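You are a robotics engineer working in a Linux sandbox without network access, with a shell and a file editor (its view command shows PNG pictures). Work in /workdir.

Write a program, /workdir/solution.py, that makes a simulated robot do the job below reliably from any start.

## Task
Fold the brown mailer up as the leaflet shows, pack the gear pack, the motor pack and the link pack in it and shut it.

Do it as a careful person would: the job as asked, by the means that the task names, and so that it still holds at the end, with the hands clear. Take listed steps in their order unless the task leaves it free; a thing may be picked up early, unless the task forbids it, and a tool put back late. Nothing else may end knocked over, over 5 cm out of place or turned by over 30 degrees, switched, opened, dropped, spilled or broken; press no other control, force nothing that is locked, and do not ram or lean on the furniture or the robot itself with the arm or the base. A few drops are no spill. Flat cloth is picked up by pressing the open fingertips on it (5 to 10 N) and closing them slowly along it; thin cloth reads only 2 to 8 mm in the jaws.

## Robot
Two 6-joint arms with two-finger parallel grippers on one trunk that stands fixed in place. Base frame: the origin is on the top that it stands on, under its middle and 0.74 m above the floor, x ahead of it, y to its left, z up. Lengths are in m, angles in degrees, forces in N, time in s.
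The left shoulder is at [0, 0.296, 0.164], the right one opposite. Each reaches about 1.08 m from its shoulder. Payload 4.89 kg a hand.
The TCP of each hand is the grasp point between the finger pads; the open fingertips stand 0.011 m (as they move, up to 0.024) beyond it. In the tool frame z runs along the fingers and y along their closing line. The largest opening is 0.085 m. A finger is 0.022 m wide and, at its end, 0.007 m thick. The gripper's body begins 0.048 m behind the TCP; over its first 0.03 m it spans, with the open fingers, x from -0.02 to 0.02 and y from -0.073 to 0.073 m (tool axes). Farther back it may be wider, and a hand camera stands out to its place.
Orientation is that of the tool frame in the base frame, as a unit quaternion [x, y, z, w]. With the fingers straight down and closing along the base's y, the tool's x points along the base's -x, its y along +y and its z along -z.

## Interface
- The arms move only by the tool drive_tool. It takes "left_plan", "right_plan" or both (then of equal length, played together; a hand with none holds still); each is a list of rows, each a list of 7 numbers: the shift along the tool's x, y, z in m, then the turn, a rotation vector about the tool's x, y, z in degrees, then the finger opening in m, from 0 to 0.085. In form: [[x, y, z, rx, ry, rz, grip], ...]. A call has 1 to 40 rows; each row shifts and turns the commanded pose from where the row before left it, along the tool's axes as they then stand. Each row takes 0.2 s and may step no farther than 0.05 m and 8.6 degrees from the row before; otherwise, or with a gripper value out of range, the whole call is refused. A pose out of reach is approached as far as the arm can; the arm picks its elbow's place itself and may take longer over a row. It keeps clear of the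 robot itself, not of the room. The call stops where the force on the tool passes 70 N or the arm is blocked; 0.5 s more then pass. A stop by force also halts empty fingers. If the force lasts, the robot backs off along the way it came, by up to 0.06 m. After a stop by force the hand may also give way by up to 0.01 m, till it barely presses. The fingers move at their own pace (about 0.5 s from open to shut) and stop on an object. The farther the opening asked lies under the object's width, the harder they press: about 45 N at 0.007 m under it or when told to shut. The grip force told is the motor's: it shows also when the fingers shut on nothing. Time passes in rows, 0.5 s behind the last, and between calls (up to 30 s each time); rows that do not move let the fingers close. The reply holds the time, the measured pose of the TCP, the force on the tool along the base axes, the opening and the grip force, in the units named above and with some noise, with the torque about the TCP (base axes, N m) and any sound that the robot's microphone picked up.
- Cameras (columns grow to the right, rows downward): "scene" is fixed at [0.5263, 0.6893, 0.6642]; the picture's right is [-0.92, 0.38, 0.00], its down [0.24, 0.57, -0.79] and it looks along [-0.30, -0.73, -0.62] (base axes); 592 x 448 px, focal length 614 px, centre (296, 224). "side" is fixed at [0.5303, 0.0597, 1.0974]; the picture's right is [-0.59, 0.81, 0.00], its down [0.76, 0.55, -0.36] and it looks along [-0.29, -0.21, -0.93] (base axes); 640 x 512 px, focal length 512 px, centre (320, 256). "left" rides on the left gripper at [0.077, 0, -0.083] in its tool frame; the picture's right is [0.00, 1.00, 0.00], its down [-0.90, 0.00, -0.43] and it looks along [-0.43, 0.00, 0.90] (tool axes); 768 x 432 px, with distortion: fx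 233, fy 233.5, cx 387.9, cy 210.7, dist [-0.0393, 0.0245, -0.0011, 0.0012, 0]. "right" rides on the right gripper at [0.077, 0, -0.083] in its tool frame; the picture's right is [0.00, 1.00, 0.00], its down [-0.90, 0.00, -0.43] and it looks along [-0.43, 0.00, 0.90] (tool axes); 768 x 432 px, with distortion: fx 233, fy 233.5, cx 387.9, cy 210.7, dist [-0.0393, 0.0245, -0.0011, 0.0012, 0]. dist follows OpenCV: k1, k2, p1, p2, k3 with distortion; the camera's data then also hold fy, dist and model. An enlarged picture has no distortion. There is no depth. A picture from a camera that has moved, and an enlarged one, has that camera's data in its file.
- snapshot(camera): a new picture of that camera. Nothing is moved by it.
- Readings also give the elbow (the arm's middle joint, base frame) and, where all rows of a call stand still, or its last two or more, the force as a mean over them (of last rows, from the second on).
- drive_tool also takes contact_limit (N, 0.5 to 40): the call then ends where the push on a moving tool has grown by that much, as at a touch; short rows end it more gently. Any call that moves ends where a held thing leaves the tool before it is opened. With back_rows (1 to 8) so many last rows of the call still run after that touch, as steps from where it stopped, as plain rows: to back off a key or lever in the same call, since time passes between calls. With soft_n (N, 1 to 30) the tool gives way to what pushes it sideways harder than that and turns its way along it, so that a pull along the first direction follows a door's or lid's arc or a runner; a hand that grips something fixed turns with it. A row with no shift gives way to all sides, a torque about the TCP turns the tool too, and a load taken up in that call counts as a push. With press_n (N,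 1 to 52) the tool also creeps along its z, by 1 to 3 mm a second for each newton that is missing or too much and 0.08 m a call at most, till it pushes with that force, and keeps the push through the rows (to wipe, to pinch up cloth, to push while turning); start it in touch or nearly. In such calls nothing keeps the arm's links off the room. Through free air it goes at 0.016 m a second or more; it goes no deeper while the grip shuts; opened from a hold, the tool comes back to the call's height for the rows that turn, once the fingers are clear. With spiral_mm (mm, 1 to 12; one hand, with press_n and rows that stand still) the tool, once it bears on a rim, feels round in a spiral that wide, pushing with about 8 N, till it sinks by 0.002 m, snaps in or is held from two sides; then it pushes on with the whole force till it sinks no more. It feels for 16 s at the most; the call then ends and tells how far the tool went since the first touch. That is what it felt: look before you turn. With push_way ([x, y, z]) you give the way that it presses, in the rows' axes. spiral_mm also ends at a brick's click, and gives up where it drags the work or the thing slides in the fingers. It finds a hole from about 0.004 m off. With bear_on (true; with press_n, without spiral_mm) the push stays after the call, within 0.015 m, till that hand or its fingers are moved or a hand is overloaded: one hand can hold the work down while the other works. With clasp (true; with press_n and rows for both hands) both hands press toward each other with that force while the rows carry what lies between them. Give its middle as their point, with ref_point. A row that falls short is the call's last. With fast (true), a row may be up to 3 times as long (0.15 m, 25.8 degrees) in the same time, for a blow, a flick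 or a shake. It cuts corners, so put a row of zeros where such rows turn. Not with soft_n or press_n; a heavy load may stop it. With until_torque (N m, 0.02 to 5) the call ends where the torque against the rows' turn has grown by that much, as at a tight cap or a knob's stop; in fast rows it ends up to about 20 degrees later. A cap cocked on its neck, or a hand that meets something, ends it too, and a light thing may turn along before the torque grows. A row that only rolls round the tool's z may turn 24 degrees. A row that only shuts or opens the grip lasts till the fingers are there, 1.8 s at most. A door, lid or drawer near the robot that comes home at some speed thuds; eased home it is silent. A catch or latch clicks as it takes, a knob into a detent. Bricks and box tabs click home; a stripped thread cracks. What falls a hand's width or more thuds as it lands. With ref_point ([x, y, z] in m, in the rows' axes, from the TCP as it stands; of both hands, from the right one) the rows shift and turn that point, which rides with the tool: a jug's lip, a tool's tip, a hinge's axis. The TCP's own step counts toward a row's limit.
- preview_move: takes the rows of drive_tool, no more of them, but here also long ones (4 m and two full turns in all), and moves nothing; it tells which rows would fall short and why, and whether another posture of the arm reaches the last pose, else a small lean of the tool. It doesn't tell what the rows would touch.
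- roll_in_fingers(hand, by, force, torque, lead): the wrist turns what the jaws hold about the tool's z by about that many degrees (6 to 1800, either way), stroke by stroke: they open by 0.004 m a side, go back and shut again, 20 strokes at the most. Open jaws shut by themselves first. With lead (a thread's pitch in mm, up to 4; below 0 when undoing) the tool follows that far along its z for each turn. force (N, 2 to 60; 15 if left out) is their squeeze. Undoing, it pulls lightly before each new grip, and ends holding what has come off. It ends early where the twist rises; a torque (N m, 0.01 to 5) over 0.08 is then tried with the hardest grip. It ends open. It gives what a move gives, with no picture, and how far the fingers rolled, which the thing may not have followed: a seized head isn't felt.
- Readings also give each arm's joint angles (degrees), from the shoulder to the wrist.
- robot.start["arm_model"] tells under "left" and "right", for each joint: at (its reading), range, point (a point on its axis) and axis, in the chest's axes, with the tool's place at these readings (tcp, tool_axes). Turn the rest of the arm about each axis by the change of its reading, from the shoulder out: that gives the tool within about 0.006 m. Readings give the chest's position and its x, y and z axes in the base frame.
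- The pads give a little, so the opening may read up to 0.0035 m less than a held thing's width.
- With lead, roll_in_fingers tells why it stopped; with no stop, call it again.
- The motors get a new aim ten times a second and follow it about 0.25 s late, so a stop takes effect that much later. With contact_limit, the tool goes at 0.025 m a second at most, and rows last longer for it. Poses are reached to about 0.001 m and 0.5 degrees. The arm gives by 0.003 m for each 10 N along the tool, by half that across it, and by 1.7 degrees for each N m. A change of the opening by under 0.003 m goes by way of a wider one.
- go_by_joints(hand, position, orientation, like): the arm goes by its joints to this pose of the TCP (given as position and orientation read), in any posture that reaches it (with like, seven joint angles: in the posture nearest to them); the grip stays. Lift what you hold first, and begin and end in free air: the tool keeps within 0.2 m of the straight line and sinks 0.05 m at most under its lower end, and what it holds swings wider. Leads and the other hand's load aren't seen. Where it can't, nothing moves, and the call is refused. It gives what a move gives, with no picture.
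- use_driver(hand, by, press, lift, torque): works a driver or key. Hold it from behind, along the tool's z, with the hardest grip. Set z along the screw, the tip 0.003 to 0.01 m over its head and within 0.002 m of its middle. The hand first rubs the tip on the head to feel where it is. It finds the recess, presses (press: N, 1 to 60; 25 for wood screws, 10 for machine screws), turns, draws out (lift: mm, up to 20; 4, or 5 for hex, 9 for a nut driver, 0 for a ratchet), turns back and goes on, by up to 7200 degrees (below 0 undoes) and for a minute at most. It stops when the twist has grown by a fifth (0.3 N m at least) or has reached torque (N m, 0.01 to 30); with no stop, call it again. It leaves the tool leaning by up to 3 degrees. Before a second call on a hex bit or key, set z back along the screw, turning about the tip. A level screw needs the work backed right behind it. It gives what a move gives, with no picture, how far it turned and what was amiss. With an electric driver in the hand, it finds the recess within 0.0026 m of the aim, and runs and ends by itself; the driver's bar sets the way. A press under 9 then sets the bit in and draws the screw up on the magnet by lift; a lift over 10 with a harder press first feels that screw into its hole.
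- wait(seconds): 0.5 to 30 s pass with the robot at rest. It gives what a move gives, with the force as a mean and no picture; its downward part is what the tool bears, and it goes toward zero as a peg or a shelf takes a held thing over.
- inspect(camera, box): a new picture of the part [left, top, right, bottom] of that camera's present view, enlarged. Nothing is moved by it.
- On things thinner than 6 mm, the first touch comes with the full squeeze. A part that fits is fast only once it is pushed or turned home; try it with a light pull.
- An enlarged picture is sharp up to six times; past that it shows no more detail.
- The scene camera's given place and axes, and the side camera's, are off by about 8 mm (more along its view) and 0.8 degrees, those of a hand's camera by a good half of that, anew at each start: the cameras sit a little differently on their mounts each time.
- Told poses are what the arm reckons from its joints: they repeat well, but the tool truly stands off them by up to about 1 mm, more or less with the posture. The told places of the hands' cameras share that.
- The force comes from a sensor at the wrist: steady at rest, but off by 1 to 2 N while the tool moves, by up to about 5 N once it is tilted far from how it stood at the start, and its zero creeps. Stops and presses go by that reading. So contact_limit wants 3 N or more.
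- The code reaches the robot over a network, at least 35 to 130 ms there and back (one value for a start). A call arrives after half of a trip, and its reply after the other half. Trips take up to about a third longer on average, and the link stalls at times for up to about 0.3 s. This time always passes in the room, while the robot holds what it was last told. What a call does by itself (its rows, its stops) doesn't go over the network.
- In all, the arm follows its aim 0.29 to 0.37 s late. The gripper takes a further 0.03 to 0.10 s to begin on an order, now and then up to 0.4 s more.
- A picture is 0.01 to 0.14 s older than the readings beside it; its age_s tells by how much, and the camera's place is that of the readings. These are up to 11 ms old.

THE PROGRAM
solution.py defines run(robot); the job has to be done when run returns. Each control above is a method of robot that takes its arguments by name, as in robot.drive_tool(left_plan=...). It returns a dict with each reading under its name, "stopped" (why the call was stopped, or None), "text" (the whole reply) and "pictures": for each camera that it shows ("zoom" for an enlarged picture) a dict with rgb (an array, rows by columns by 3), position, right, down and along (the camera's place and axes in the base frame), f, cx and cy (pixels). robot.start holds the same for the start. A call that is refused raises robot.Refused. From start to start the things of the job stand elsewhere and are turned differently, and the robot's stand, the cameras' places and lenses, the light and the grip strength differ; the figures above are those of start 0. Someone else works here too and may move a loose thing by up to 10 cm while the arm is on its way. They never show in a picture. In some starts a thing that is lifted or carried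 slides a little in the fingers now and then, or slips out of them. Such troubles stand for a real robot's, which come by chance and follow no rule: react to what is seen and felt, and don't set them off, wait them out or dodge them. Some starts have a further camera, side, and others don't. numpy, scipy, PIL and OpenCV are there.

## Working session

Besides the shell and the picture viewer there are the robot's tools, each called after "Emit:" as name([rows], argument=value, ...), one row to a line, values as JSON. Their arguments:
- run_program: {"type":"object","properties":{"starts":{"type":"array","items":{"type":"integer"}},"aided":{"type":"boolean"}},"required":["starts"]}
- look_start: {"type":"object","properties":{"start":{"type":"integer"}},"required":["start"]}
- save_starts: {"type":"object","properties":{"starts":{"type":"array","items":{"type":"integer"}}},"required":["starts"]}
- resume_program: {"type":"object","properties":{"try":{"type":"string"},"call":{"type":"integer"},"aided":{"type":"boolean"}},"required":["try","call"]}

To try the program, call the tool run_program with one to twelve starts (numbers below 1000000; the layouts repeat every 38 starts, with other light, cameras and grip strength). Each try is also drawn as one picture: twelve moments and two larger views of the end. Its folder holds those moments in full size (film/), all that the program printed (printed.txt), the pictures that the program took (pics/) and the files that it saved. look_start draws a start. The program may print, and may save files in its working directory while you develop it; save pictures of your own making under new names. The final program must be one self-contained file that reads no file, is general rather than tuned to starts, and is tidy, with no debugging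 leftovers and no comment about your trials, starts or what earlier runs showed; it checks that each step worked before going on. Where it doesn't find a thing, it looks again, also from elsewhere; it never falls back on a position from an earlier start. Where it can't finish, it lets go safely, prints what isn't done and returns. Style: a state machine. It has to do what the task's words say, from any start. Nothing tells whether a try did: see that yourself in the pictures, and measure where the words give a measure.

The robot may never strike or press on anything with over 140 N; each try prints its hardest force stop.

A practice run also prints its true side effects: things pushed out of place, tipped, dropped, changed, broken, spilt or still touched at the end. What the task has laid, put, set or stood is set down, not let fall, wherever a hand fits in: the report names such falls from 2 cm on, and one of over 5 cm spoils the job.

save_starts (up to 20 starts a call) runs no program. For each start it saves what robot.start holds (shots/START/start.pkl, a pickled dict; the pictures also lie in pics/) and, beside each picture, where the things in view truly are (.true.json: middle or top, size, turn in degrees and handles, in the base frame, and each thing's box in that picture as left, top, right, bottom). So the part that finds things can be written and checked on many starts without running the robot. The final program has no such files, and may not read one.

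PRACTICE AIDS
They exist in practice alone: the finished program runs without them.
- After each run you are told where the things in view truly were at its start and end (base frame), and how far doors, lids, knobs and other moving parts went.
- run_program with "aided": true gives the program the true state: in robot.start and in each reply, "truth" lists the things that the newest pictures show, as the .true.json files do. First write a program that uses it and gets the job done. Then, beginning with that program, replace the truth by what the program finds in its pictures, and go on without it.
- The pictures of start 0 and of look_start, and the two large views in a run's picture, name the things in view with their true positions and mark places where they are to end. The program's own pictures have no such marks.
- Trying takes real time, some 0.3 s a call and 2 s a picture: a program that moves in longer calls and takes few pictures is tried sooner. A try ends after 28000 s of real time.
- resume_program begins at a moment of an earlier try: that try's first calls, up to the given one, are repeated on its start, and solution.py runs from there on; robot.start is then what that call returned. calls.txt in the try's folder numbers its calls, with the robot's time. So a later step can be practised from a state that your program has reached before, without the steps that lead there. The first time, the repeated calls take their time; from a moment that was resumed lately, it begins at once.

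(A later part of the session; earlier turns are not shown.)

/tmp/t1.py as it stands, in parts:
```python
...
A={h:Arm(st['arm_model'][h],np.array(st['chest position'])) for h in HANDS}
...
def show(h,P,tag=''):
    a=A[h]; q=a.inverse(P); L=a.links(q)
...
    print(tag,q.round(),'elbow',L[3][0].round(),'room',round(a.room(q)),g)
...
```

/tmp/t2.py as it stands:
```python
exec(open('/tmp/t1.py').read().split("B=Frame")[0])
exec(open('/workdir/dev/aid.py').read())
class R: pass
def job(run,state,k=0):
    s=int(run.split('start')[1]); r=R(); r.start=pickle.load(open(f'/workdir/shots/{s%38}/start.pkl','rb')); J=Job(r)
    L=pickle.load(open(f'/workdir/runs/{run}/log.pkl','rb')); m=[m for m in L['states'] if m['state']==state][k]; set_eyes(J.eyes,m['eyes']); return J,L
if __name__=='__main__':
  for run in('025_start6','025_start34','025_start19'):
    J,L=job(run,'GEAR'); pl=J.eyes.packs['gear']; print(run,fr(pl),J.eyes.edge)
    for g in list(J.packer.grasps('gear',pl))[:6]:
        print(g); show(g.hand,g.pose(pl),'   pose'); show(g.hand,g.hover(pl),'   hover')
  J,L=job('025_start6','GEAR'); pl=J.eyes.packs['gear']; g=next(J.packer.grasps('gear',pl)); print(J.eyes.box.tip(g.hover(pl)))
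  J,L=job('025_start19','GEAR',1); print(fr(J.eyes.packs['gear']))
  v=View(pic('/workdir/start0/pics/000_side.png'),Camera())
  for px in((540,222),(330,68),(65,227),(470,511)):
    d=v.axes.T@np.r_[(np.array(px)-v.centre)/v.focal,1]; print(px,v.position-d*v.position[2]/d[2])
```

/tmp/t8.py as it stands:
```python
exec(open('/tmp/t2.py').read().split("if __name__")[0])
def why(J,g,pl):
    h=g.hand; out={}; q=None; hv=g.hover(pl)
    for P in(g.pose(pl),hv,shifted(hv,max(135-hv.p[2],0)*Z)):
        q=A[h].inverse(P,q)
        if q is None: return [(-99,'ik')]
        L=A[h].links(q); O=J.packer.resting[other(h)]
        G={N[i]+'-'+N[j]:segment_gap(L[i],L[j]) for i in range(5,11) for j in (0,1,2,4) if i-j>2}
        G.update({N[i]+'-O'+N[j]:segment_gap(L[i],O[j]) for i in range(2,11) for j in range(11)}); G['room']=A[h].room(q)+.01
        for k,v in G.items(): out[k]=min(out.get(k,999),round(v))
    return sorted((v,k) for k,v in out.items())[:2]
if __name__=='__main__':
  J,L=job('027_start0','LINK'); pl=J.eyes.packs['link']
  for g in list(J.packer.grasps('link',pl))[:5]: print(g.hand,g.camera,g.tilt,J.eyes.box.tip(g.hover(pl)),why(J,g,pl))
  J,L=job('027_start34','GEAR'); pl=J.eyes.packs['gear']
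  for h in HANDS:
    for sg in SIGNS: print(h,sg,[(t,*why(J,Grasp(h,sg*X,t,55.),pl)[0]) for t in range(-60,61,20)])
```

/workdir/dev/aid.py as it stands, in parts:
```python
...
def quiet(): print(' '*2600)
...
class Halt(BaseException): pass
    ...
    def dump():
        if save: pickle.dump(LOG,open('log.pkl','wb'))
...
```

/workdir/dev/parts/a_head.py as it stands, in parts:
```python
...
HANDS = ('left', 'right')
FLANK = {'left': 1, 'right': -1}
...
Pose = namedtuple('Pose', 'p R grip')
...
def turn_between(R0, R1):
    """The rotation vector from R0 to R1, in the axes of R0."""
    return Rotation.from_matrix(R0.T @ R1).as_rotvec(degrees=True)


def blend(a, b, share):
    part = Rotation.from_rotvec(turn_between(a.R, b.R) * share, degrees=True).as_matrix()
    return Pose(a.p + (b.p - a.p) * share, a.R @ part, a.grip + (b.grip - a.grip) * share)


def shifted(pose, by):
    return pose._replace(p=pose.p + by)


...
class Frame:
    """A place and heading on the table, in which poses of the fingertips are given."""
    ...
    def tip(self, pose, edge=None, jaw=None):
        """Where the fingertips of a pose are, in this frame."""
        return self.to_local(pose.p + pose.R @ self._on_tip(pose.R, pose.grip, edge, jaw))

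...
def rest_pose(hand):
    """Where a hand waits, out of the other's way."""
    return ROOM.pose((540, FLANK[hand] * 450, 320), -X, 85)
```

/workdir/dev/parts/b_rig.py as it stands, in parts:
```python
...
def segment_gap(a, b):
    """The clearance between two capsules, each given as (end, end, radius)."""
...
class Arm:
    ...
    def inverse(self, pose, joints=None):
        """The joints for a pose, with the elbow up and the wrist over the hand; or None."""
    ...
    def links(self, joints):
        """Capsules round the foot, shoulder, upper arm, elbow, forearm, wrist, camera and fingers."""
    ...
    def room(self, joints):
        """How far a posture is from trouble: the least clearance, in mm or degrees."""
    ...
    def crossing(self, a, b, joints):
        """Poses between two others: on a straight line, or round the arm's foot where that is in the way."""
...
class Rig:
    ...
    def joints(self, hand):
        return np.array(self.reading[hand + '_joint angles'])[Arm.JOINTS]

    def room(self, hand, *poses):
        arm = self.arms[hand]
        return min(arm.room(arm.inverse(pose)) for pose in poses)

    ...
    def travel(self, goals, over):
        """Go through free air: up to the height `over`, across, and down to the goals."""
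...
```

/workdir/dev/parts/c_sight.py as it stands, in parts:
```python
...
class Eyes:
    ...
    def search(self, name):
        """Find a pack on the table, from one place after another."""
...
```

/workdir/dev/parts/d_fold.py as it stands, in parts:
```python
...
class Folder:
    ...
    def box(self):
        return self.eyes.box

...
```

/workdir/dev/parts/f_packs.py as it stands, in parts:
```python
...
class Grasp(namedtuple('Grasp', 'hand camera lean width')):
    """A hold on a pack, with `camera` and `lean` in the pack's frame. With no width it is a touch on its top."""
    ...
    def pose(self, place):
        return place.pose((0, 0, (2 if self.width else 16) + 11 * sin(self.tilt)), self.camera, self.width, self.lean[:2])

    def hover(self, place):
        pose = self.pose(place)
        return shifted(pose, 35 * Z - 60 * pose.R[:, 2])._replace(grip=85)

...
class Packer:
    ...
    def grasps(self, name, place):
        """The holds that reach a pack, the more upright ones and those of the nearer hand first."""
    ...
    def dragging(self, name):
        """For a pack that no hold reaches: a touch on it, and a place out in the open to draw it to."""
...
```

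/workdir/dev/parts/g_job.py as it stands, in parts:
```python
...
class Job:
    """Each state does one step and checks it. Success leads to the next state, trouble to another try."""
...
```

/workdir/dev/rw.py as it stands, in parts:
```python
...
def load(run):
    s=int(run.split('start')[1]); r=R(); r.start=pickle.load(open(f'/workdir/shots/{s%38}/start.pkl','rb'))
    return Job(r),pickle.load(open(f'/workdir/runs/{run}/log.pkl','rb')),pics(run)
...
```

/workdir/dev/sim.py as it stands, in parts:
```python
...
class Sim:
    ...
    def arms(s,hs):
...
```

```bash
cd /workdir && W=180 dev/g 028_start39 274 291; echo; W=180 dev/g 028_start47 158 222 | grep -v "release\|let_go"
```

```text
274 562s back_stop L(0.3,96.9,52.5) F(-2,-2,0) w0 |
275 563s back_stop L(0.0,75.1,52.2) F(-2,-2,0) w0 |
276 566s hold_lid R(14.6,75.6,294.6) F(-1,0,0) w85 |
277 567s hold_lid R(15.2,74.5,244.7) F(-1,0,0) w85 |
278 568s hold_lid R(14.9,71.2,238.9) F(-1,0,-0) w13 |
279 570s pinch R(15.0,72.1,239.0) F(-0,0,0) w3 | brown(324,2,2,-90,0) gear (327,-50,11,-1,0) motor(325,6,12,179,0) link (326,53,11,-2,0) L=3 TF=0
280 574s fold_tuck R(16.0,122.2,182.1) F(-2,-1,7) w3 | brown(326,3,2,-90,0) gear (329,-49,11,-1,0) motor(327,6,12,179,0) link (327,54,11,-2,0) BW=86 L=-37 TF=116
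281 576s fold_tuck R(14.6,20.2,213.7) F(1,-2,4) w3 | brown(324,2,2,-91,0) gear (326,-50,11,-1,0) motor(324,6,12,178,0) link (325,54,11,-2,0) L=12 TF=65
282 578s fold_tuck R(14.2,-26.3,227.4) F(0,-2,1) w30 | L=6 TF=63
283 583s shut R(-1.5,81.0,184.6) F(-4,1,4) w75 | TF=70
284 588s shut R(-0.8,-24.6,131.6) F(-0,-4,2) w40 stopped in row 21 (right hand): the held thing left the tool; the commanded pose is now th | brown(331,2,2,-91,0) gear (333,-51,11,
285 590s shut R(0.1,-41.6,95.4) F(1,-0,2) w40 | brown(331,2,2,-90,0) gear (334,-51,11,-1,0) motor(331,6,12,179,0) link (332,54,11,-2,0) L=75 TF=101
286 596s shut R(-0.4,-49.6,74.6) F(-0,-1,1) w44 | brown(326,2,2,-90,0) gear (330,-51,11,-1,0) motor(327,6,12,179,0) link (328,55,11,-2,0) FW=90 BW=90 L=91 TF=88
287 597s let_go R(0.0,-49.5,128.6) F(-1,-1,-1) w44 |
288 600s leave_back L(-249.9,130.5,52.0) F(-2,-2,0) w0 |
289 601s leave_back L(-278.9,151.0,110.3) F(-1,-2,-0) w0 |
290 603s look_from L(-178.4,-30.9,219.1) F(-0,0,0) w85 R(179.8,-31.1,219.6) F(-1,-0,-0) w85 |
 SEE (326,3,269.8) q=0.76 err(-0.9,-0.3,-0.2) L=87/91 TF=90/88 RBE=85/90 RFE=85/90 RLW=87/91 LBE=85/90 LFE=86/90 LIW=90/87 LLW=89/93
Trouble with tucking the lid in: the lid stands at only 87 degrees

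158 334s roll_side R(97.2,20.3,16.7) F(-0,1,-1) w27 | RWT=62 RIW=108
159 336s roll_side R(104.6,20.7,16.3) F(-4,1,-1) w9 | RWT=62 RIW=118
160 337s roll_side R(104.5,20.7,16.3) F(-1,1,-1) w14 | RIW=116
161 339s roll_side R(104.7,20.7,39.0) F(0,1,-1) w14 | LBE=89 RWT=60
164 343s seat_side R(104.1,20.7,38.2) F(1,1,-2) w9 | brown(328,-1,2,-90,0) RWT=59 RIW=121
165 344s seat_side R(103.6,21.0,31.1) F(3,1,3) w10 | brown(328,-2,2,-90,0) RIW=120
166 346s seat_side R(103.6,19.6,24.0) F(4,1,23) w10 | brown(329,-2,2,-90,0) RWT=69 RIW=110
167 347s seat_side R(104.8,19.2,22.2) F(1,2,-0) w10 stopped in row 3 (right hand): the held thing left the tool; the commanded pose is now the heard: click, click | brown(329,-1,2,
168 348s seat_side R(104.5,19.1,21.6) F(4,4,42) w10 | brown(328,-1,2,-89,0) RWT=89 RIW=91
169 350s leave_side R(103.7,21.6,23.1) F(2,6,11) w26 | brown(328,-1,2,-90,0)
170 351s leave_side R(105.4,18.3,29.9) F(2,2,-1) w26 | brown(327,-1,2,-89,0) RWT=89
Trouble with rolling the right inner wall over: the right hand fell short of its aim
175 358s look_from L(-180.2,-26.9,220.4) F(-0,-0,-1) w85 R(177.5,-32.9,220.8) F(0,0,-1) w85 |
 SEE (326,-2,270.6) q=0.65 err(1.3,-0.6,-0.4) RFE=86/90 ROW=46/90 RWT=5/89 RIW=21/91 LFE=84/88
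== RIGHT_INNER 177
178 360s hold_ears L(-105.6,5.2,100.9) F(-0,0,0) w85 |
179 361s hold_ears L(-105.7,5.1,80.0) F(-1,0,0) w85 |
180 364s hold_ears L(-105.6,5.5,71.2) F(-1,-0,-0) w64 stopped in row 9 (left hand): the held thing left the tool; the commanded pose is now the | brown(324,-1,2,-89,0) LOW=36 LBE=8
181 366s hold_ears L(-105.3,5.6,70.0) F(-2,0,9) w62 | LBE=88
182 367s hold_ears L(-104.2,7.9,69.1) F(-3,-0,30) w65 | brown(323,-1,2,-89,0) LFE=89 LBE=90
183 369s roll_side R(240.8,24.6,67.3) F(0,-0,-1) w0 |
184 371s roll_side R(229.0,25.0,59.1) F(1,0,-1) w52 |
185 374s roll_side R(87.5,25.6,63.7) F(-0,-0,-1) w52 | LBE=90
186 376s roll_side R(96.8,25.5,17.2) F(1,1,0) w28 |
187 378s roll_side R(104.5,25.4,16.7) F(-4,1,-0) w10 | RIW=92
188 379s roll_side R(104.9,25.1,17.7) F(-0,1,-0) w14 |
189 381s roll_side R(104.4,25.7,39.7) F(2,1,-1) w14 | RWT=88
192 385s seat_side R(104.4,25.7,39.4) F(2,0,-1) w10 | RIW=93
193 386s seat_side R(104.2,24.8,30.7) F(2,2,1) w10 | brown(324,-2,2,-89,0) RWT=83 RIW=96
194 388s seat_side R(104.2,24.0,22.5) F(3,1,23) w10 | RWT=86 RIW=94
195 390s seat_side R(104.1,23.2,20.6) F(3,-1,49) w10 | RWT=95 RIW=86
196 392s seat_side R(104.5,23.8,20.2) F(5,-1,50) w10 | brown(323,-2,2,-89,0)
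197 393s seat_side R(104.0,24.1,20.4) F(7,-9,59) w10 |
198 395s seat_side R(104.1,26.0,23.6) F(-1,1,3) w10 |
199 396s seat_side R(104.2,25.2,38.2) F(2,1,-2) w10 | brown(322,-3,16,-88,1)
200 399s seat_side R(104.6,26.1,29.9) F(1,1,-2) w10 | brown(323,-2,2,-89,0) LIW=20 RWT=94 RIW=87
201 400s seat_side R(104.3,26.1,29.3) F(3,-1,24) w10 |
202 402s seat_side R(104.1,24.0,21.8) F(1,-2,47) w10 | RWT=94 RIW=86
203 404s seat_side R(104.1,23.9,21.5) F(4,-7,57) w10 |
204 406s seat_side R(104.8,23.5,21.3) F(0,2,31) w10 | brown(323,-1,3,-89,1)
205 408s seat_side R(104.2,23.7,24.1) F(2,-1,4) w10 | brown(326,-2,2,-89,1)
206 409s seat_side R(104.3,23.4,38.4) F(2,1,-3) w10 | brown(326,-2,17,-89,1)
207 410s seat_side R(104.1,23.3,29.9) F(2,0,1) w10 | brown(328,-2,2,-90,0) LWT=6 RWT=90 RIW=90
208 412s seat_side R(104.0,22.4,22.9) F(3,-1,25) w10 | RWT=89 RIW=91
209 413s seat_side R(104.0,21.5,21.3) F(4,-3,50) w10 | RWT=95 RIW=86
210 415s seat_side R(104.0,21.5,21.2) F(2,-3,49) w10 |
211 418s seat_side R(104.0,22.4,21.1) F(6,-5,52) w10 | brown(327,-2,2,-90,0)
212 420s seat_side R(104.9,22.1,23.9) F(2,-0,5) w10 | brown(327,-1,2,-89,0)
213 421s seat_side R(103.9,21.8,38.8) F(1,2,-3) w10 | brown(327,-2,16,-89,1)
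214 422s seat_side R(104.1,22.0,29.7) F(1,1,-2) w10 | brown(327,-2,7,-89,1)
215 424s seat_side R(104.9,23.2,23.1) F(4,1,22) w10 | brown(326,-1,2,-89,0)
216 426s seat_side R(104.6,22.2,21.7) F(3,-4,49) w10 |
217 428s seat_side R(104.7,22.0,21.3) F(1,0,47) w10 |
218 430s seat_side R(105.0,21.2,23.4) F(3,1,3) w10 stopped in row 5 (right hand): the force on the tool passed its limit at 76 N (the reading | brown(328,0,6,-89,1)
Trouble with rolling the right inner wall over: stopped in row 5 (right hand): the force on the tool passed its limit at 76 N (the readings are from after the stop); the commanded 
```

```bash
cd /workdir && W=150 dev/g 028_start55 194 256 | grep -v "release\|let_go"; echo; W=150 dev/g 028_start63 204 226 | grep -v "release\|let_go"
```

```text
194 399s seat_side L(-104.7,22.0,33.8) F(1,1,5) w10 | brown(330,-4,2,-91,0) LIW=97 LWT=83
195 401s seat_side L(-104.5,22.1,22.8) F(-2,-1,22) w10 | brown(331,-4,2,-90,0) LIW=94 LWT=86
196 402s seat_side L(-104.4,21.3,20.9) F(-3,-3,49) w10 | LIW=86 LWT=95
197 404s leave_side L(-104.2,21.5,22.3) F(0,1,16) w26 |
200 409s look_from L(-180.8,-31.4,220.4) F(1,0,0) w85 R(176.1,-31.5,218.3) F(-1,0,0) w85 |
 SEE (331,-5,269.5) q=0.76 err(1.4,-0.5,-0.5) RBE=85/90 RFE=86/90 RIW=90/86 LBE=85/90 LFE=86/90 LOW=90/90 LWT=90/94 LIW=90/86
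== GEAR 202
203 413s approach L(-453.9,209.3,320.9) F(0,0,0) w85 |
204 416s approach R(332.5,-131.1,114.3) F(0,0,1) w85 |
206 418s drag R(372.3,-134.0,29.8) F(0,-0,1) w0 |
207 421s drag R(372.2,-133.9,18.5) F(1,-0,2) w0 |
208 422s drag R(372.2,-133.9,18.5) F(0,-0,2) w0 |
Trouble with packing the gear pack: the right hand fell short of its aim
213 430s look_from L(-178.2,-29.7,219.3) F(0,0,1) w85 R(176.9,-31.0,219.8) F(0,0,1) w85 |
 SEE (331,-5,269.4) q=0.78 err(1.2,-0.4,-0.6) RBE=85/90 RFE=85/90 RIW=90/86 LBE=85/90 LFE=86/90 LWT=90/94 LIW=90/86
== GEAR 215
216 434s approach L(-454.4,208.5,320.1) F(1,0,0) w85 |
217 437s approach R(377.7,-94.0,115.8) F(4,-1,-0) w85 |
219 439s drag R(370.8,-135.0,30.9) F(3,-1,-0) w0 |
220 442s drag R(371.0,-134.9,18.5) F(3,-2,0) w0 TOUCH |
221 446s drag R(373.3,-45.9,18.4) F(4,-5,7) w0 | gear (285,-376,8,84,0)
222 448s drag R(376.6,-3.3,114.5) F(3,-1,-1) w85 | gear (287,-376,8,84,0)
224 449s approach L(-454.3,209.0,319.9) F(0,0,0) w85 |
225 453s approach R(350.4,-41.2,102.8) F(-1,-0,2) w85 |
227 454s pick R(364.1,-43.0,35.7) F(0,-0,1) w75 |
228 456s pick R(369.5,-43.3,8.9) F(-0,-0,1) w75 |
229 458s pick R(371.4,-43.5,4.5) F(-1,-0,5) w55 | gear (287,-377,8,83,0)
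230 460s pick R(351.5,-41.7,95.2) F(0,0,0) w55 | gear (289,-357,98,83,0)
231 465s stow R(51.4,4.4,106.4) F(0,1,0) w55 | gear (333,-55,109,-2,21)
232 466s set_down R(51.4,5.1,39.9) F(1,-1,8) w55 | gear (334,-55,43,-2,21)
233 468s set_down R(51.3,5.3,40.0) F(-0,-0,3) w55 TOUCH |
234 469s set_down R(48.4,6.2,41.7) F(0,-0,1) w63 | brown(330,-7,2,-90,0) gear (338,-55,11,-3,0)
235 471s stow R(48.9,6.2,152.1) F(-0,-0,-0) w63 |
236 475s look_from L(-181.7,-29.2,218.8) F(0,0,1) w85 R(173.6,-29.2,218.9) F(0,1,1) w85 |
 SEE (330,-8,269.5) q=0.75 err(1.0,-0.2,-0.5) RBE=85/90 RFE=85/90 RWT=90/93 RIW=90/86 LBE=85/90 LFE=85/90 LWT=90/94 LIW=90/86
== LINK 238
239 477s approach R(444.1,211.7,317.0) F(-0,0,0) w85 |
240 478s approach R(442.6,209.8,320.0) F(0,-0,0) w85 |
241 482s approach L(-408.9,20.5,106.4) F(1,0,1) w85 |
243 484s pick L(-408.7,18.7,34.7) F(0,1,1) w68 |
244 486s pick L(-408.5,19.0,5.5) F(1,-0,1) w68 |
245 487s pick L(-408.5,19.0,1.1) F(1,1,2) w47 | link (349,401,8,-180,0)
246 489s pick L(-408.4,18.8,96.0) F(1,0,0) w47 | link (349,401,103,-180,0)
247 495s stow L(-54.7,6.2,100.9) F(0,0,2) w47 | link (336,46,108,0,14)
248 496s set_down L(-55.2,6.9,31.7) F(0,0,2) w47 | link (337,47,39,0,14)
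249 499s set_down L(-55.2,6.8,10.4) F(0,-0,4) w47 TOUCH | link (337,47,17,0,14)
250 500s set_down L(-52.6,6.8,13.0) F(1,0,2) w56 | brown(330,-5,2,-90,0) gear (338,-54,11,-3,0) link (337,52,11,-1,0)
251 502s stow L(-52.9,6.6,122.7) F(1,0,1) w56 |
252 507s look_from L(-176.7,-30.2,220.9) F(1,0,1) w85 R(173.9,-29.2,219.2) F(0,0,1) w85 |
 SEE (330,-6,269.4) q=0.75 err(1.0,-0.1,-0.6) RBE=85/90 RFE=85/90 RWT=90/93 RIW=90/86 LBE=84/90 LFE=85/90 LWT=90/94 LIW=90/86
== MOTOR 254
== RIGHT_WING 254
255 510s raise_lid R(192.1,156.5,156.6) F(4,-2,-1) w70 |
256 512s raise_lid R(129.9,125.8,126.7) F(4,-1,-2) w70 |

204 424s approach L(-444.5,229.6,320.1) F(0,-0,1) w85 |
205 428s approach R(383.3,-80.2,116.7) F(1,0,0) w85 |
207 430s drag R(382.0,-121.4,32.5) F(1,1,1) w0 |
208 433s drag R(382.1,-121.3,18.5) F(1,1,1) w0 TOUCH |
209 436s drag R(383.0,-32.7,18.2) F(1,-3,9) w0 | gear (293,-382,8,-91,0)
210 438s drag R(384.8,9.5,116.1) F(1,0,0) w85 | gear (294,-382,8,-91,0)
212 439s approach L(-444.4,229.7,320.1) F(0,-0,1) w85 |
213 442s approach R(406.3,-32.7,103.8) F(-1,0,0) w85 |
215 443s pick R(390.9,-33.1,36.7) F(-1,0,0) w75 |
216 445s pick R(386.2,-32.5,13.9) F(-1,0,0) w75 |
217 446s pick R(386.2,-32.5,13.9) F(-1,0,0) w75 |
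Trouble with packing the gear pack: the right hand fell short of its aim
223 452s look_from L(-400.5,186.9,330.2) F(0,0,1) w85 R(387.3,-31.6,85.9) F(-1,-0,0) w85 |
224 458s look_from L(-179.2,-26.9,221.5) F(1,-0,1) w85 |
225 459s look_from R(387.4,-31.7,85.9) F(-1,0,-0) w85 |
 SEE (319,1,270.6) q=0.77 err(0.1,-0.1,-0.4) RBE=83/90 RFE=85/90 RWT=90/93 RIW=90/86 LBE=84/90 LFE=86/90 LWT=90/94 LIW=90/85
Trouble with packing the gear pack: the right hand fell short of its aim
```

```bash
cd /workdir && W=170 dev/g 028_start38 222 268 | grep -v "release\|let_go\|look_from"; echo; a=$(grep "== LINK" runs/028_start72/printed.txt | head -1 | cut -d' ' -f3); W=190 dev/g 028_start72 $a $((a+40)) | grep -v "release\|let_go\|look_from"
```

```text
224 437s approach R(452.4,198.9,319.3) F(-0,-0,-0) w85 |
225 439s approach L(-305.9,-96.1,104.5) F(-1,-0,2) w85 |
227 441s pick L(-306.9,-117.8,39.1) F(0,-0,2) w68 | link (163,249,8,180,0)
228 443s pick L(-307.9,-126.3,15.6) F(0,0,3) w68 TOUCH | link (163,248,8,-180,0)
229 445s pick L(-305.0,-98.0,98.2) F(0,-0,2) w68 |
Trouble with packing the link pack: the fingers did not close on the link pack
 SEE (331,-2,270.8) q=0.74 err(0.1,-1.1,-0.2) RBE=82/90 RFE=85/90 LBE=82/90 LFE=85/90 LIW=90/87
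== LINK 236
240 458s approach R(451.6,200.5,320.2) F(-1,-1,1) w85 |
241 462s approach L(-250.8,-141.6,105.9) F(0,-0,2) w83 |
243 463s pick L(-253.1,-156.8,38.0) F(-0,-0,2) w68 |
244 465s pick L(-252.8,-163.1,10.5) F(0,-0,2) w68 |
245 467s pick L(-252.8,-164.7,6.5) F(0,-0,2) w47 |
246 469s pick L(-253.4,-144.5,97.4) F(-0,-0,2) w47 | link (183,249,99,-180,0)
247 476s stow L(-53.9,4.7,107.4) F(-1,1,-1) w47 | link (338,51,108,12,38)
248 478s set_down L(-53.9,4.9,39.6) F(-1,1,-0) w47 | link (339,51,40,12,38)
249 480s set_down L(-53.8,5.0,31.2) F(-1,0,1) w47 TOUCH | link (339,51,32,12,38)
250 481s set_down L(-52.7,5.1,32.8) F(-1,1,0) w57 | link (330,57,11,11,0)
251 483s stow L(-52.6,4.7,143.3) F(-1,1,-0) w57 |
 SEE (331,-2,270.8) q=0.75 err(0.1,-1.0,-0.2) RBE=82/90 RFE=85/90 LBE=82/90 LFE=85/90 LIW=90/87
== MOTOR 254
255 491s approach R(451.5,199.7,319.9) F(-1,-0,0) w85 |
256 495s approach L(-400.9,74.8,109.2) F(-0,-0,1) w85 |
258 497s pick L(-400.9,74.2,36.2) F(0,-0,1) w64 |
259 499s pick L(-401.1,74.3,7.4) F(-0,-0,1) w64 |
260 500s pick L(-401.1,74.3,3.7) F(-0,-1,3) w44 |
261 502s pick L(-400.6,73.6,98.1) F(-0,-0,-0) w44 | motor(401,400,103,-180,0)
262 508s stow L(-3.2,3.9,114.7) F(-0,-0,-0) w44 | motor(335,1,120,1,0)
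263 509s set_down L(-3.3,4.1,45.8) F(-0,-0,0) w44 | motor(335,1,51,1,0)
264 512s set_down L(-3.2,4.1,19.7) F(-0,-0,-0) w44 | motor(336,1,25,1,0)
265 513s set_down L(-3.2,4.1,21.1) F(-0,-0,0) w52 | motor(336,1,12,1,0)
266 515s stow L(-3.7,4.0,131.9) F(0,-0,0) w52 |
 SEE (331,-2,270.8) q=0.74 err(0.1,-1.3,-0.2) RBE=82/90 RFE=86/90 LBE=82/90 LFE=85/90 LIW=90/87
== RIGHT_WING 269

215 436s approach R(447.2,212.2,321.1) F(-1,0,-0) w85 |
216 440s approach L(-253.4,-299.7,106.8) F(-1,-1,1) w85 |
218 442s pick L(-270.5,-294.2,38.3) F(-1,-1,0) w68 |
219 444s pick L(-276.5,-292.6,10.9) F(-1,-1,1) w68 |
220 446s pick L(-277.8,-292.1,6.8) F(-1,-1,4) w47 | link (37,276,8,-104,0)
221 448s pick L(-258.5,-298.1,97.7) F(-1,-1,0) w47 | link (31,257,99,-104,0)
222 453s stow L(-53.8,5.2,107.5) F(-1,-0,0) w47 | link (335,52,109,179,21)
223 454s set_down L(-53.6,5.5,38.5) F(-1,-0,0) w47 | link (336,51,39,179,21)
224 456s set_down L(-53.8,5.4,38.4) F(0,-0,2) w47 TOUCH | link (335,51,39,179,21)
225 457s set_down L(-52.0,5.4,40.2) F(-0,0,0) w57 | brown(328,0,2,-90,0) gear (334,-53,11,-176,0) link (332,50,11,177,0)
226 459s stow L(-52.5,4.5,150.5) F(-1,-0,-0) w57 |
 SEE (328,-1,270.3) q=0.78 err(0.5,-0.3,0.3) RBE=82/90 RFE=85/90 LBE=81/90 LFE=85/90
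== MOTOR 229
230 466s approach R(449.3,212.3,321.1) F(-1,1,-0) w85 |
231 469s approach L(-403.7,-39.0,106.7) F(-1,-0,0) w85 |
233 471s pick L(-397.7,-46.1,34.1) F(-1,-1,0) w64 |
234 473s pick L(-396.0,-48.3,5.8) F(-0,-0,0) w64 |
235 474s pick L(-395.6,-48.9,2.2) F(-1,-1,0) w44 | motor(280,396,9,-138,0)
236 476s pick L(-402.9,-41.5,95.4) F(-0,-0,-1) w44 | motor(287,403,102,-138,0)
237 480s stow L(-2.3,3.9,116.4) F(-1,-1,0) w44 | motor(332,1,123,178,14)
238 482s set_down L(-2.6,4.2,47.9) F(-1,-1,0) w44 | motor(332,1,54,178,14)
239 484s set_down L(-2.8,4.2,23.1) F(-0,-1,1) w44 TOUCH | motor(332,1,30,178,14)
240 486s set_down L(-2.6,4.2,24.3) F(-1,-1,0) w52 | gear (334,-55,11,-177,0) motor(333,3,12,178,0) link (333,50,11,177,0)
241 488s stow L(-2.4,4.2,135.1) F(-1,-1,0) w52 |
 SEE (328,-1,270.3) q=0.78 err(0.8,-0.3,0.3) RBE=81/90 RFE=85/90 LBE=81/90 LFE=85/90
== RIGHT_WING 244
245 496s raise_lid R(188.3,170.0,151.3) F(1,-1,-2) w70 |
246 498s raise_lid R(127.6,135.8,124.0) F(1,-0,-2) w70 |
247 499s pinch R(127.1,135.9,124.5) F(1,-1,0) w3 | motor(334,3,12,178,0) L=-46
248 504s raise_lid R(127.2,41.1,147.5) F(1,1,0) w3 | brown(329,-2,2,-88,0) gear (336,-57,11,-175,0) motor(333,1,12,-180,0) link (331,48,11,179,0) L=27 RLW=1
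249 507s raise_lid R(185.3,66.1,192.2) F(-1,0,-2) w40 | brown(325,-5,2,-86,0) gear (335,-60,11,-173,0) motor(330,-1,12,-178,0) link (326,46,11,-179,0)
 SEE (325,-6,274.1) q=0.79 err(1.0,-0.2,0.1) BW=82/85 L=9/5 RBE=82/90 RFE=85/90 LBE=81/90 LFE=86/90 LLW=3/0
253 514s hold_lid L(-13.0,74.6,294.6) F(-1,-1,0) w85 |
254 516s hold_lid L(-13.1,74.8,244.3) F(-1,-1,0) w85 |
```

```bash
cd /workdir && grep -E "^ *21[67]\b" runs/028_start63/calls.txt | cut -c1-400; W=150 dev/g 028_start63 218 222; cat /tmp/t1.py | head -12; cat > /tmp/t22.py <<'EOF'
exec(open('/tmp/t8.py').read().split("if __name__=='__main__':\n  J,L=job('027_start0'")[0])
J,L=job('028_start63','GEAR'); pl=Frame(294,-382,-91); J.eyes.packs['gear']=pl
for g in list(J.packer.grasps('gear',pl))[:7]: print(g.hand,g.camera,g.lean,J.eyes.box.tip(g.hover(pl)),why(J,g,pl))
g=next(J.packer.grasps('gear',pl))
for dz in (0,8,30,80,120): show('right',shifted(g.pose(pl),dz*Z),f'dz{dz}')
show('right',g.hover(pl),'hover')
J,L=job('028_start55','GEAR'); pl=J.eyes.packs['gear']; g,sp=J.packer.dragging('gear'); print(g,pl.R@g.camera,pl.R@g.lean,J.eyes.box.tip(g.hover(pl)))
for dz in (0,-2): show('right',shifted(g.pose(pl),dz*Z),f'dz{dz}')
EOF
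python3 /tmp/t22.py 2>&1 | cut -c1-250
```

```text
216 445.3 s drive_tool
217 446.2 s drive_tool
218 447s release R(387.4,-32.5,17.2) F(-1,0,0) w85 |
219 448s let_go R(387.3,-31.9,85.7) F(-1,-0,-0) w85 |
220 449s let_go R(387.3,-31.8,85.9) F(-0,0,0) w85 |
221 450s release L(-444.3,229.8,319.9) F(0,-0,1) w85 |
222 451s let_go L(-444.3,229.7,330.4) F(1,-1,0) w85 |
import sys; sys.path.insert(0,'/workdir/dev')
from vis import *
st=pickle.load(open('/workdir/shots/0/start.pkl','rb'))
A={h:Arm(st['arm_model'][h],np.array(st['chest position'])) for h in HANDS}
N='foot sh upper elb fore w1 w2 w3 cam fing fing2'.split()
def show(h,P,tag=''):
    a=A[h]; q=a.inverse(P); L=a.links(q)
    g=sorted((round(segment_gap(L[i],L[j])),N[i],N[j]) for i in range(5,11) for j in (0,1,2,4) if i-j>2)[:3]
    print(tag,q.round(),'elbow',L[3][0].round(),'room',round(a.room(q)),g)
B=Frame(245,-135,128)
show('right',B.pose((-60,66,3),-X,85,(-6,0),edge=-X),'hold0')
show('right',B.pose((-58,56,146),-X,85,(-6,0)),'up')
right [1. 0. 0.] [-20.  -0.  -0.] [359.1 -28.1 105.4] [(29, 'room'), (29, 'w2-upper')]
right [-1. -0. -0.] [20.  0.  0.] [406.2 -29.4 105.4] [(28, 'room'), (28, 'w2-upper')]
right [1. 0. 0.] [20.  0.  0.] [406.2 -29.4 105.4] [(28, 'room'), (28, 'w2-upper')]
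right [-1. -0. -0.] [-20.  -0.  -0.] [359.1 -28.1 105.4] [(29, 'room'), (29, 'w2-upper')]
left [1. 0. 0.] [0. 0. 0.] [382.6 -28.8 105.7] [(49, 'w2-Oupper'), (59, 'w1-Oupper')]
left [-1. -0. -0.] [0. 0. 0.] [382.6 -28.8 105.7] [(49, 'w2-Oupper'), (59, 'w1-Oupper')]
right [1. 0. 0.] [-30.  -0.  -0.] [348.3 -27.8 102. ] [(37, 'room'), (46, 'w2-upper')]
dz0 [ -2. -11. 158. 148. 110. -91.] elbow [ -14. -265.  582.] room 29 [(29, 'w2', 'upper'), (36, 'w2', 'sh'), (42, 'w1', 'foot')]
dz8 [ -2. -13. 158. 145. 110. -91.] elbow [ -31. -264.  578.] room 33 [(34, 'w2', 'upper'), (41, 'w2', 'sh'), (46, 'w1', 'foot')]
dz30 [ -2. -19. 156. 137. 110. -91.] elbow [ -72. -263.  567.] room 37 [(47, 'w2', 'upper'), (56, 'w2', 'sh'), (60, 'w1', 'foot')]
dz80 [ -2. -28. 150. 122. 110. -91.] elbow [-136. -261.  539.] room 48 [(72, 'w3', 'fore'), (81, 'w2', 'upper'), (86, 'cam', 'fore')]
dz120 [ -2. -33. 145. 113. 110. -91.] elbow [-166. -261.  521.] room 52 [(72, 'w3', 'fore'), (86, 'cam', 'fore'), (100, 'fing', 'foot')]
hover [  3. -27. 147. 118. 110. -85.] elbow [-144. -279.  542.] room 53 [(72, 'w3', 'fore'), (82, 'cam', 'fore'), (97, 'w2', 'upper')]
Grasp(hand='right', camera=array([0., 1., 0.]), lean=array([35.,  0.,  0.]), width=0) [-1.   0.1  0. ] [ 3.7 34.8  0. ] [ 332.2 -127.9  117.3]
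dz0 [ 19. -21. 159. 122. 121.  30.] elbow [-132. -324.  562.] room 27 [(27, 'cam', 'sh'), (28, 'w2', 'upper'), (36, 'w1', 'foot')]
dz-2 [ 19. -20. 159. 123. 121.  30.] elbow [-128. -323.  563.] room 26 [(26, 'w2', 'upper'), (28, 'cam', 'sh'), (34, 'w1', 'foot')]
```

```bash
cd /workdir && cat > dev/e5.py <<'EOF'
def run(robot):
    job=Job(robot); rig=job.rig; out=[]
    rig.travel({h:rest_pose(h) for h in HANDS},300)
    def prev(h,poses):
        rows=[[float(x) for x in (*a.R.T@(b.p-a.p)/1000,*turn_between(a.R,b.R),b.grip/1000)] for a,b in zip([rig.aim[h],*poses],poses)]
        try: r=robot.preview_move(**{h+'_plan':rows}); return r['text'],{k:v for k,v in r.items() if k not in('text','pictures')}
        except robot.Refused as e: return 'REFUSED '+str(e),{}
    def test(h,g,pl):
        hv=g.hover(pl); b=shifted(hv,max(135-hv.p[2],0)*Z); a=rig.aim[h]
        way=[p._replace(grip=85) for p in rig.arms[h].crossing(a,b,rig.joints(h))]+[b,hv]
        P=g.pose(pl)._replace(grip=75); way+=[blend(hv,P,s) for s in(.25,.5,.7,.85,1)]+[shifted(P,z*Z)._replace(grip=85) for z in(30,60,90,120,160,200)]
        t,d=prev(h,way); out.append((h,[tuple(p) for p in way],t,rig.joints(h))); return t,d,len(way)
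    print(test('right',Grasp('right',-X,20*X,55.),Frame(294,-382,-91)))
    print(test('right',Grasp('right',X,20*X,55.),Frame(294,-382,-91)))
    rng=np.random.default_rng(0); n=0
    while n<420:
        h=HANDS[n%2]; pl=Frame(rng.uniform(0,380),FLANK[h]*rng.uniform(140,560),rng.uniform(0,360)); g=Grasp(h,X,rng.choice(np.arange(-50,41,10))*X,55.)
        r=rig.room(h,g.pose(pl),g.hover(pl))
        if not 15<r<60: continue
        try: test(h,g,pl); n+=1
        except Trouble: pass
    pickle.dump(out,open('prev.pkl','wb')); quiet()
EOF
dev/build dev/e5.py
```

```text
1762 solution.py
```

Emit:
run_program(starts=[63], aided=true)

```text
start 63: the program ran to its end; ended at 41 s after 423 calls; force stops 0; side effects: none; picture: runs/029_start63/film.png
truly, at the start (base frame, m): brown mailer middle [0.343, -0.021, 0.002], turned 108.0 degrees; gear pack middle [0.205, -0.382, 0.008], turned -91.0 degrees; brown mailer inside top [0.339, -0.023, 0.003], turned 108.0 degrees; motor pack middle [0.341, 0.294, 0.009], turned 34.0 degrees; link pack middle [0.084, 0.172, 0.008], turned 151.0 degrees; brown mailer right front ear middle [0.399, 0.138, 0.002], turned to -0.0 degrees (shut 90.0, open 0.0); brown mailer left front ear middle [0.481, -0.119, 0.002], turned to -0.0 degrees (shut 90.0, open 0.0); brown mailer left wall top middle [0.399, -0.197, 0.002], turned to 0.0 degrees (shut 90.0, open 0.0); brown mailer left inner wall middle [0.411, -0.235, 0.002], turned to 0.0 degrees (shut 90.0, open 0.0); brown mailer left outer wall middle [0.387, -0.159, 0.002], turned to 0.0 degrees (shut 90.0, open 0.0); brown mailer front wall middle [0.441, 0.01, 0.002], turned to 0.0 degrees (shut 90.0, open 0.0); brown mailer right inner wall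 middle [0.274, 0.192, 0.002], turned to 0.0 degrees (shut 90.0, open 0.0); brown mailer right wall top middle [0.286, 0.155, 0.002], turned to 0.0 degrees (shut 90.0, open 0.0); brown mailer right outer wall middle [0.299, 0.117, 0.002], turned to -0.0 degrees (shut 90.0, open 0.0); brown mailer left back ear middle [0.287, -0.181, 0.002], turned to 0.0 degrees (shut 90.0, open 0.0)
truly, at the end (base frame, m): brown mailer middle [0.343, -0.021, 0.002], turned 108.0 degrees; gear pack middle [0.205, -0.382, 0.008], turned -91.0 degrees; brown mailer inside top [0.339, -0.023, 0.003], turned 108.0 degrees; motor pack middle [0.341, 0.294, 0.009], turned 34.0 degrees; link pack middle [0.084, 0.172, 0.008], turned 151.0 degrees; brown mailer left inner wall middle [0.411, -0.235, 0.002], turned to 0.0 degrees (shut 90.0, open 0.0); brown mailer left wall top middle [0.399, -0.197, 0.002], turned to 0.0 degrees (shut 90.0, open 0.0)
truly, parts that move: brown mailer right front ear turns from 90 (shut) to 0 (open) degrees: -0 at the start, -0 to -0 on the way, -0 at the end; brown mailer left front ear turns from 90 (shut) to 0 (open) degrees: -0 at the start, -0 to -0 on the way, -0 at the end; brown mailer left wall top turns from 90 (shut) to 0 (open) degrees: 0 at the start, 0 to 0 on the way, 0 at the end; brown mailer left inner wall turns from 90 (shut) to 0 (open) degrees: 0 at the start, 0 to 0 on the way, 0 at the end; brown mailer left outer wall turns from 90 (shut) to 0 (open) degrees: 0 at the start, 0 to 0 on the way, 0 at the end; brown mailer front wall turns from 90 (shut) to 0 (open) degrees: 0 at the start, 0 to 0 on the way, 0 at the end; brown mailer right inner wall turns from 90 (shut) to 0 (open) degrees: 0 at the start, 0 to 0 on the way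, 0 at the end; brown mailer right wall top turns from 90 (shut) to 0 (open) degrees: 0 at the start, 0 to 0 on the way, 0 at the end
```

```bash
cd /workdir; head -2 runs/029_start63/printed.txt | cut -c1-1100; python3 - <<'EOF'
import pickle,re,collections
o=pickle.load(open('runs/029_start63/prev.pkl','rb'))
c=collections.Counter(re.sub(r'[-\d.]+','N',x) for h,w,t,q in o for x in [t.split(';')[0][:170]])
for k,v in c.most_common(12): print(v,k)
EOF
```

```text
("right hand would fall short: row 16, 17, 18, 19 (row 16: the arm would meet the robot's body; short by 0.015 m and 0.0 degrees; another posture of the arm reaches the last pose)", {'stopped': None, 'right hand would fall short': "row 16, 17, 18, 19 (row 16: the arm would meet the robot's body; short by 0.015 m and 0.0 degrees; another posture of the arm reaches the last pose)", 'truth': [{'name': 'brown mailer', 'centre': [0.343, -0.021, 0.002], 'size': [0.216, 0.133, 0.003], 'yaw': 108.0, 'tilt': 0, 'foot_top_z': [0.0, 0.003]}, {'name': 'gear pack', 'centre': [0.205, -0.382, 0.008], 'size': [0.09, 0.055, 0.016], 'yaw': -91.0, 'tilt': 0, 'foot_top_z': [0.0, 0.016]}, {'name': 'brown mailer inside', 'top': [0.339, -0.023, 0.003], 'size': [0.172, 0.106], 'yaw': 108.0}, {'name': 'motor pack', 'centre': [0.341, 0.294, 0.009], 'size': [0.08, 0.044, 0.017], 'yaw': 34.0, 'tilt': 0, 'foot_top_z': [0.0, 0.017]}, {'name': 'link pack', 'centre': [0.084, 0.172, 0.008], 'size': [0.07, 0.048, 0.016], 'yaw': 151.0, 'tilt': 0, 'foot_top_z': [0.0, 0.016]}, {'name': 'brown mailer left inner wall', 'c
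("right hand would fall short: row 18, 19, 20, 21 (row 18: the arm would meet the robot's body; short by 0.016 m and 0.0 degrees; another posture of the arm reaches the last pose)", {'stopped': None, 'right hand would fall short': "row 18, 19, 20, 21 (row 18: the arm would meet the robot's body; short by 0.016 m and 0.0 degrees; another posture of the arm reaches the last pose)", 'truth': [{'name': 'brown mailer', 'centre': [0.343, -0.021, 0.002], 'size': [0.216, 0.133, 0.003], 'yaw': 108.0, 'tilt': 0, 'foot_top_z': [0.0, 0.003]}, {'name': 'gear pack', 'centre': [0.205, -0.382, 0.008], 'size': [0.09, 0.055, 0.016], 'yaw': -91.0, 'tilt': 0, 'foot_top_z': [0.0, 0.016]}, {'name': 'brown mailer inside', 'top': [0.339, -0.023, 0.003], 'size': [0.172, 0.106], 'yaw': 108.0}, {'name': 'motor pack', 'centre': [0.341, 0.294, 0.009], 'size': [0.08, 0.044, 0.017], 'yaw': 34.0, 'tilt': 0, 'foot_top_z': [0.0, 0.017]}, {'name': 'link pack', 'centre': [0.084, 0.172, 0.008], 'size': [0.07, 0.048, 0.016], 'yaw': 151.0, 'tilt': 0, 'foot_top_z': [0.0, 0.016]}, {'name': 'brown mailer left inner wall', 'c
373 every row is in reach
9 left hand would fall short: row N (row N: the arm would meet the robot's body
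7 right hand would fall short: row N, N, N, N (row N: the arm would meet the robot's body
6 right hand would fall short: row N (row N: the arm would meet the robot's body
3 left hand would fall short: row N, N, N, N (row N: the arm would meet the robot's body
3 right hand would fall short: row N, N, N (row N: the arm would meet the robot's body
3 right hand would fall short: row N, N, N, N, N, N (row N: the arm would meet the robot's body
2 left hand would fall short: row N, N, N, N, N, N, N, N, N, N, N, N, N (row N: joint N at its end (N is at the shoulder)
2 left hand would fall short: row N, N, N, N, N, N, N (row N: the arm would meet the robot's body
2 right hand would fall short: row N, N, N, N, N, N, N, N, N, N, N, N, N (row N: the arm would meet the robot's body
2 right hand would fall short: row N, N, N, N, N, N, N, N, N, N, N, N (row N: the arm would meet the robot's body
1 left hand would fall short: row N, N, N (row N: the arm would meet the robot's body
```

```bash
cd /workdir; cat > /tmp/t23.py <<'EOF'
exec(open('/tmp/t1.py').read().split("B=Frame")[0])
import re
o=pickle.load(open('/workdir/runs/029_start63/prev.pkl','rb'))
def gaps(a,q):
    L=a.links(q); return sorted((round(segment_gap(L[i],L[j])),N[i]+'-'+N[j]) for i in range(4,11) for j in (0,1,2,3,4) if i-j>2)[:2]
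for h,w,t,q0 in o:
    m=re.search(r'\(row (\d+): (.*?); short by ([\d.]+) m and ([\d.]+)',t)
    if not m: continue
    k=int(m[1])-1; d=float(m[3])*1000; W=[Pose(*p) for p in w]; q=q0
    for P in W[:k]:
        qq=A[h].inverse(P,q); q=q if qq is None else qq
    a,b=W[k-1],W[k]; n=np.linalg.norm(b.p-a.p); P=blend(a,b,max(0,1-d/n)); q=A[h].inverse(P,q)
    if q is None: continue
    print(h[0],k-len(W),m[2][-14:],int(d),P.p.round(),q.round(),'room',round(A[h].room(q)),gaps(A[h],q))
EOF
python3 /tmp/t23.py | sed 's/  */ /g; s/\. / /g' | cut -c1-150
```

```text
r -4 e robot's body 15 [ 294 -389 99.] [-47 -38 150 97 76 42.] room 36 [(36, 'fing2-sh'), (46, 'fing2-upper')]
r -4 e robot's body 16 [ 294 -389 98.] [ -47 -38 150 97 76 -137.] room 36 [(36, 'fing-sh'), (46, 'fing-upper')]
l -13 the shoulder) 3 [160 183 136.] [ 39 -4 125 81 93 176.] room 19 [(78, 'w3-fore'), (144, 'fing-sh')]
r -7 e robot's body 8 [ 309 -421 29.] [-33 -22 159 137 90 162.] room 26 [(26, 'w2-upper'), (34, 'w2-sh')]
l -7 e robot's body 14 [250 399 37.] [-36 -34 159 115 92 171.] room 28 [(32, 'w2-upper'), (38, 'fore-foot')]
l -3 e robot's body 22 [257 535 122.] [-91 -24 142 81 74 20.] room 23 [(23, 'fing-sh'), (35, 'fing-upper')]
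r -4 e robot's body 9 [ 162 -230 105.] [ -1 -24 145 83 76 -163.] room 25 [(25, 'fing-sh'), (36, 'fing-upper')]
l -4 e robot's body 11 [ 79 557 103.] [-104 -32 148 93 110 -39.] room 33 [(33, 'fing2-sh'), (36, 'fing2-foot')]
l -12 the shoulder) 11 [263 561 116.] [-65 -4 129 85 92 177.] room 16 [(78, 'w3-fore'), (137, 'fing2-foot')]
l -7 e robot's body 12 [ 12 216 35.] [ 77 -26 159 130 99 -71.] room 27 [(27, 'w2-upper'), (37, 'fore-foot')]
r -3 e robot's body 8 [ 263 -435 136.] [ -59 -42 145 84 82 -158.] room 25 [(25, 'fing-sh'), (36, 'fing-upper')]
r -4 e robot's body 26 [ 16 -207 88.] [ 41 -31 149 91 77 24.] room 16 [(30, 'cam-sh'), (32, 'fing2-sh')]
l -13 e robot's body 19 [283 346 146.] [ -41 -27 139 78 74 -151.] room 20 [(20, 'fing2-sh'), (33, 'fing2-upper')]
l -7 e robot's body 4 [254 371 28.] [ -2 -18 159 135 109 -73.] room 27 [(27, 'w2-upper'), (36, 'w2-sh')]
r -7 e robot's body 14 [ 268 -295 35.] [ -3 -25 159 134 90 -1.] room 26 [(26, 'w2-upper'), (35, 'w2-sh')]
l -7 e robot's body 5 [ 59 235 29.] [ 72 -22 159 129 108 114.] room 27 [(27, 'w2-upper'), (36, 'fore-foot')]
r -7 e robot's body 13 [ 241 -271 37.] [ 27 -16 159 146 110 -98.] room 23 [(23, 'w2-upper'), (30, 'w2-sh')]
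r -10 e robot's body 3 [ 14 -223 73.] [ 65 -35 153 108 92 -12.] room 20 [(20, 'cam-sh'), (34, 'cam-upper')]
l -4 e robot's body 22 [274 303 92.] [ -35 -23 147 89 70 -154.] room 33 [(33, 'fing2-sh'), (45, 'fing2-upper')]
r -13 the shoulder) 4 [ 139 -256 137.] [ 20 -28 140 82 92 175.] room 19 [(53, 'fing2-sh'), (60, 'fing-sh')]
l -13 e robot's body 19 [194 241 143.] [ -5 -26 139 77 77 16.] room 25 [(25, 'fing-sh'), (35, 'fing-upper')]
r -6 e robot's body 25 [ 172 -454 29.] [-38 -12 154 108 113 -30.] room 19 [(19, 'fing-foot'), (23, 'cam-foot')]
l -7 e robot's body 4 [258 260 28.] [ -14 -24 159 123 74 -126.] room 29 [(29, 'w2-upper'), (37, 'fore-foot')]
l -7 e robot's body 15 [142 535 38.] [-90 -34 159 109 102 143.] room 30 [(33, 'w2-upper'), (37, 'fore-foot')]
l -13 the shoulder) 4 [185 196 137.] [ 31 -20 135 95 91 176.] room 19 [(78, 'w3-fore'), (143, 'fing-sh')]
r -12 e robot's body 30 [ 322 -339 135.] [ -49 -34 146 83 61 -139.] room 21 [(21, 'fing-sh'), (38, 'fing-upper')]
l -7 e robot's body 3 [229 256 27.] [ 49 3 160 162 130 92.] room 19 [(19, 'w2-upper'), (22, 'w2-sh')]
r -7 e robot's body 5 [ 311 -486 28.] [ -57 -23 159 133 81 -111.] room 26 [(26, 'w2-upper'), (36, 'w2-sh')]
r -4 e robot's body 25 [ 201 -223 88.] [-12 -14 146 85 69 19.] room 31 [(31, 'fing2-sh'), (44, 'fing2-upper')]
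l -8 e robot's body 4 [ 53 551 40.] [-108 -12 152 107 114 147.] room 25 [(25, 'fing-foot'), (62, 'fing2-foot')]
l -7 e robot's body 3 [128 243 27.] [ 63 -13 159 137 119 -71.] room 26 [(26, 'w2-upper'), (34, 'w2-sh')]
r -7 e robot's body 12 [ 304 -410 33.] [-31 -24 159 135 90 -18.] room 26 [(26, 'w2-upper'), (35, 'w2-sh')]
r -15 e robot's body 37 [ 64 -138 181.] [ 80 -12 125 91 112 -36.] room -32 [(64, 'cam-fore'), (71, 'w3-fore')]
l -7 e robot's body 4 [278 292 25.] [ -2 -19 159 139 90 -104.] room 26 [(26, 'w2-upper'), (34, 'w2-sh')]
r -13 e robot's body 34 [ 222 -549 151.] [ -93 -26 137 76 82 -157.] room 24 [(24, 'fing-sh'), (34, 'fing-upper')]
l -13 e robot's body 5 [287 538 138.] [-90 -29 142 81 67 30.] room 24 [(24, 'fing-sh'), (40, 'fing-upper')]
r -12 e robot's body 12 [ 276 -518 127.] [ -78 -40 146 91 76 -138.] room 34 [(34, 'fing-sh'), (44, 'fing-upper')]
l -7 e robot's body 10 [197 528 34.] [-45 -17 159 130 118 -67.] room 27 [(27, 'w2-upper'), (37, 'fore-foot')]
r -7 e robot's body 15 [ 304 -335 37.] [-23 -26 159 130 80 78.] room 26 [(26, 'w2-upper'), (36, 'fore-foot')]
r -13 e robot's body 23 [ 244 -549 147.] [ -91 -34 141 81 78 -148.] room 24 [(24, 'fing-sh'), (35, 'fing-upper')]
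r -12 the shoulder) 9 [ 286 -492 120.] [-50 -14 134 90 92 177.] room 16 [(78, 'w3-fore'), (125, 'fing2-sh')]
r -4 e robot's body 4 [ 333 -371 109.] [-59 -21 147 84 59 30.] room 25 [(25, 'fing2-sh'), (42, 'fing2-upper')]
r -3 e robot's body 21 [ 204 -467 123.] [-67 -34 144 81 95 171.] room 23 [(23, 'fing2-sh'), (34, 'fing-foot')]
l -12 the shoulder) 9 [288 433 126.] [ -40 -35 144 100 89 -177.] room 17 [(78, 'w3-fore'), (108, 'fing2-sh')]
r -13 e robot's body 18 [ 281 -572 145.] [-102 -25 142 76 62 26.] room 20 [(20, 'fing2-sh'), (38, 'fing2-upper')]
r -13 e robot's body 9 [ 301 -450 141.] [-66 -36 143 84 72 33.] room 26 [(26, 'fing2-sh'), (39, 'fing2-upper')]
l -4 e robot's body 12 [153 255 102.] [ -1 -24 145 82 82 -171.] room 25 [(25, 'fing2-sh'), (36, 'fing2-upper')]
l -6 e robot's body 4 [ 86 535 50.] [-110 -29 156 101 107 149.] room 31 [(31, 'fing-foot'), (34, 'fing2-foot')]
r -9 e robot's body 6 [ 270 -444 57.] [-46 -31 154 113 90 -0.] room 21 [(21, 'cam-sh'), (32, 'cam-upper')]
```

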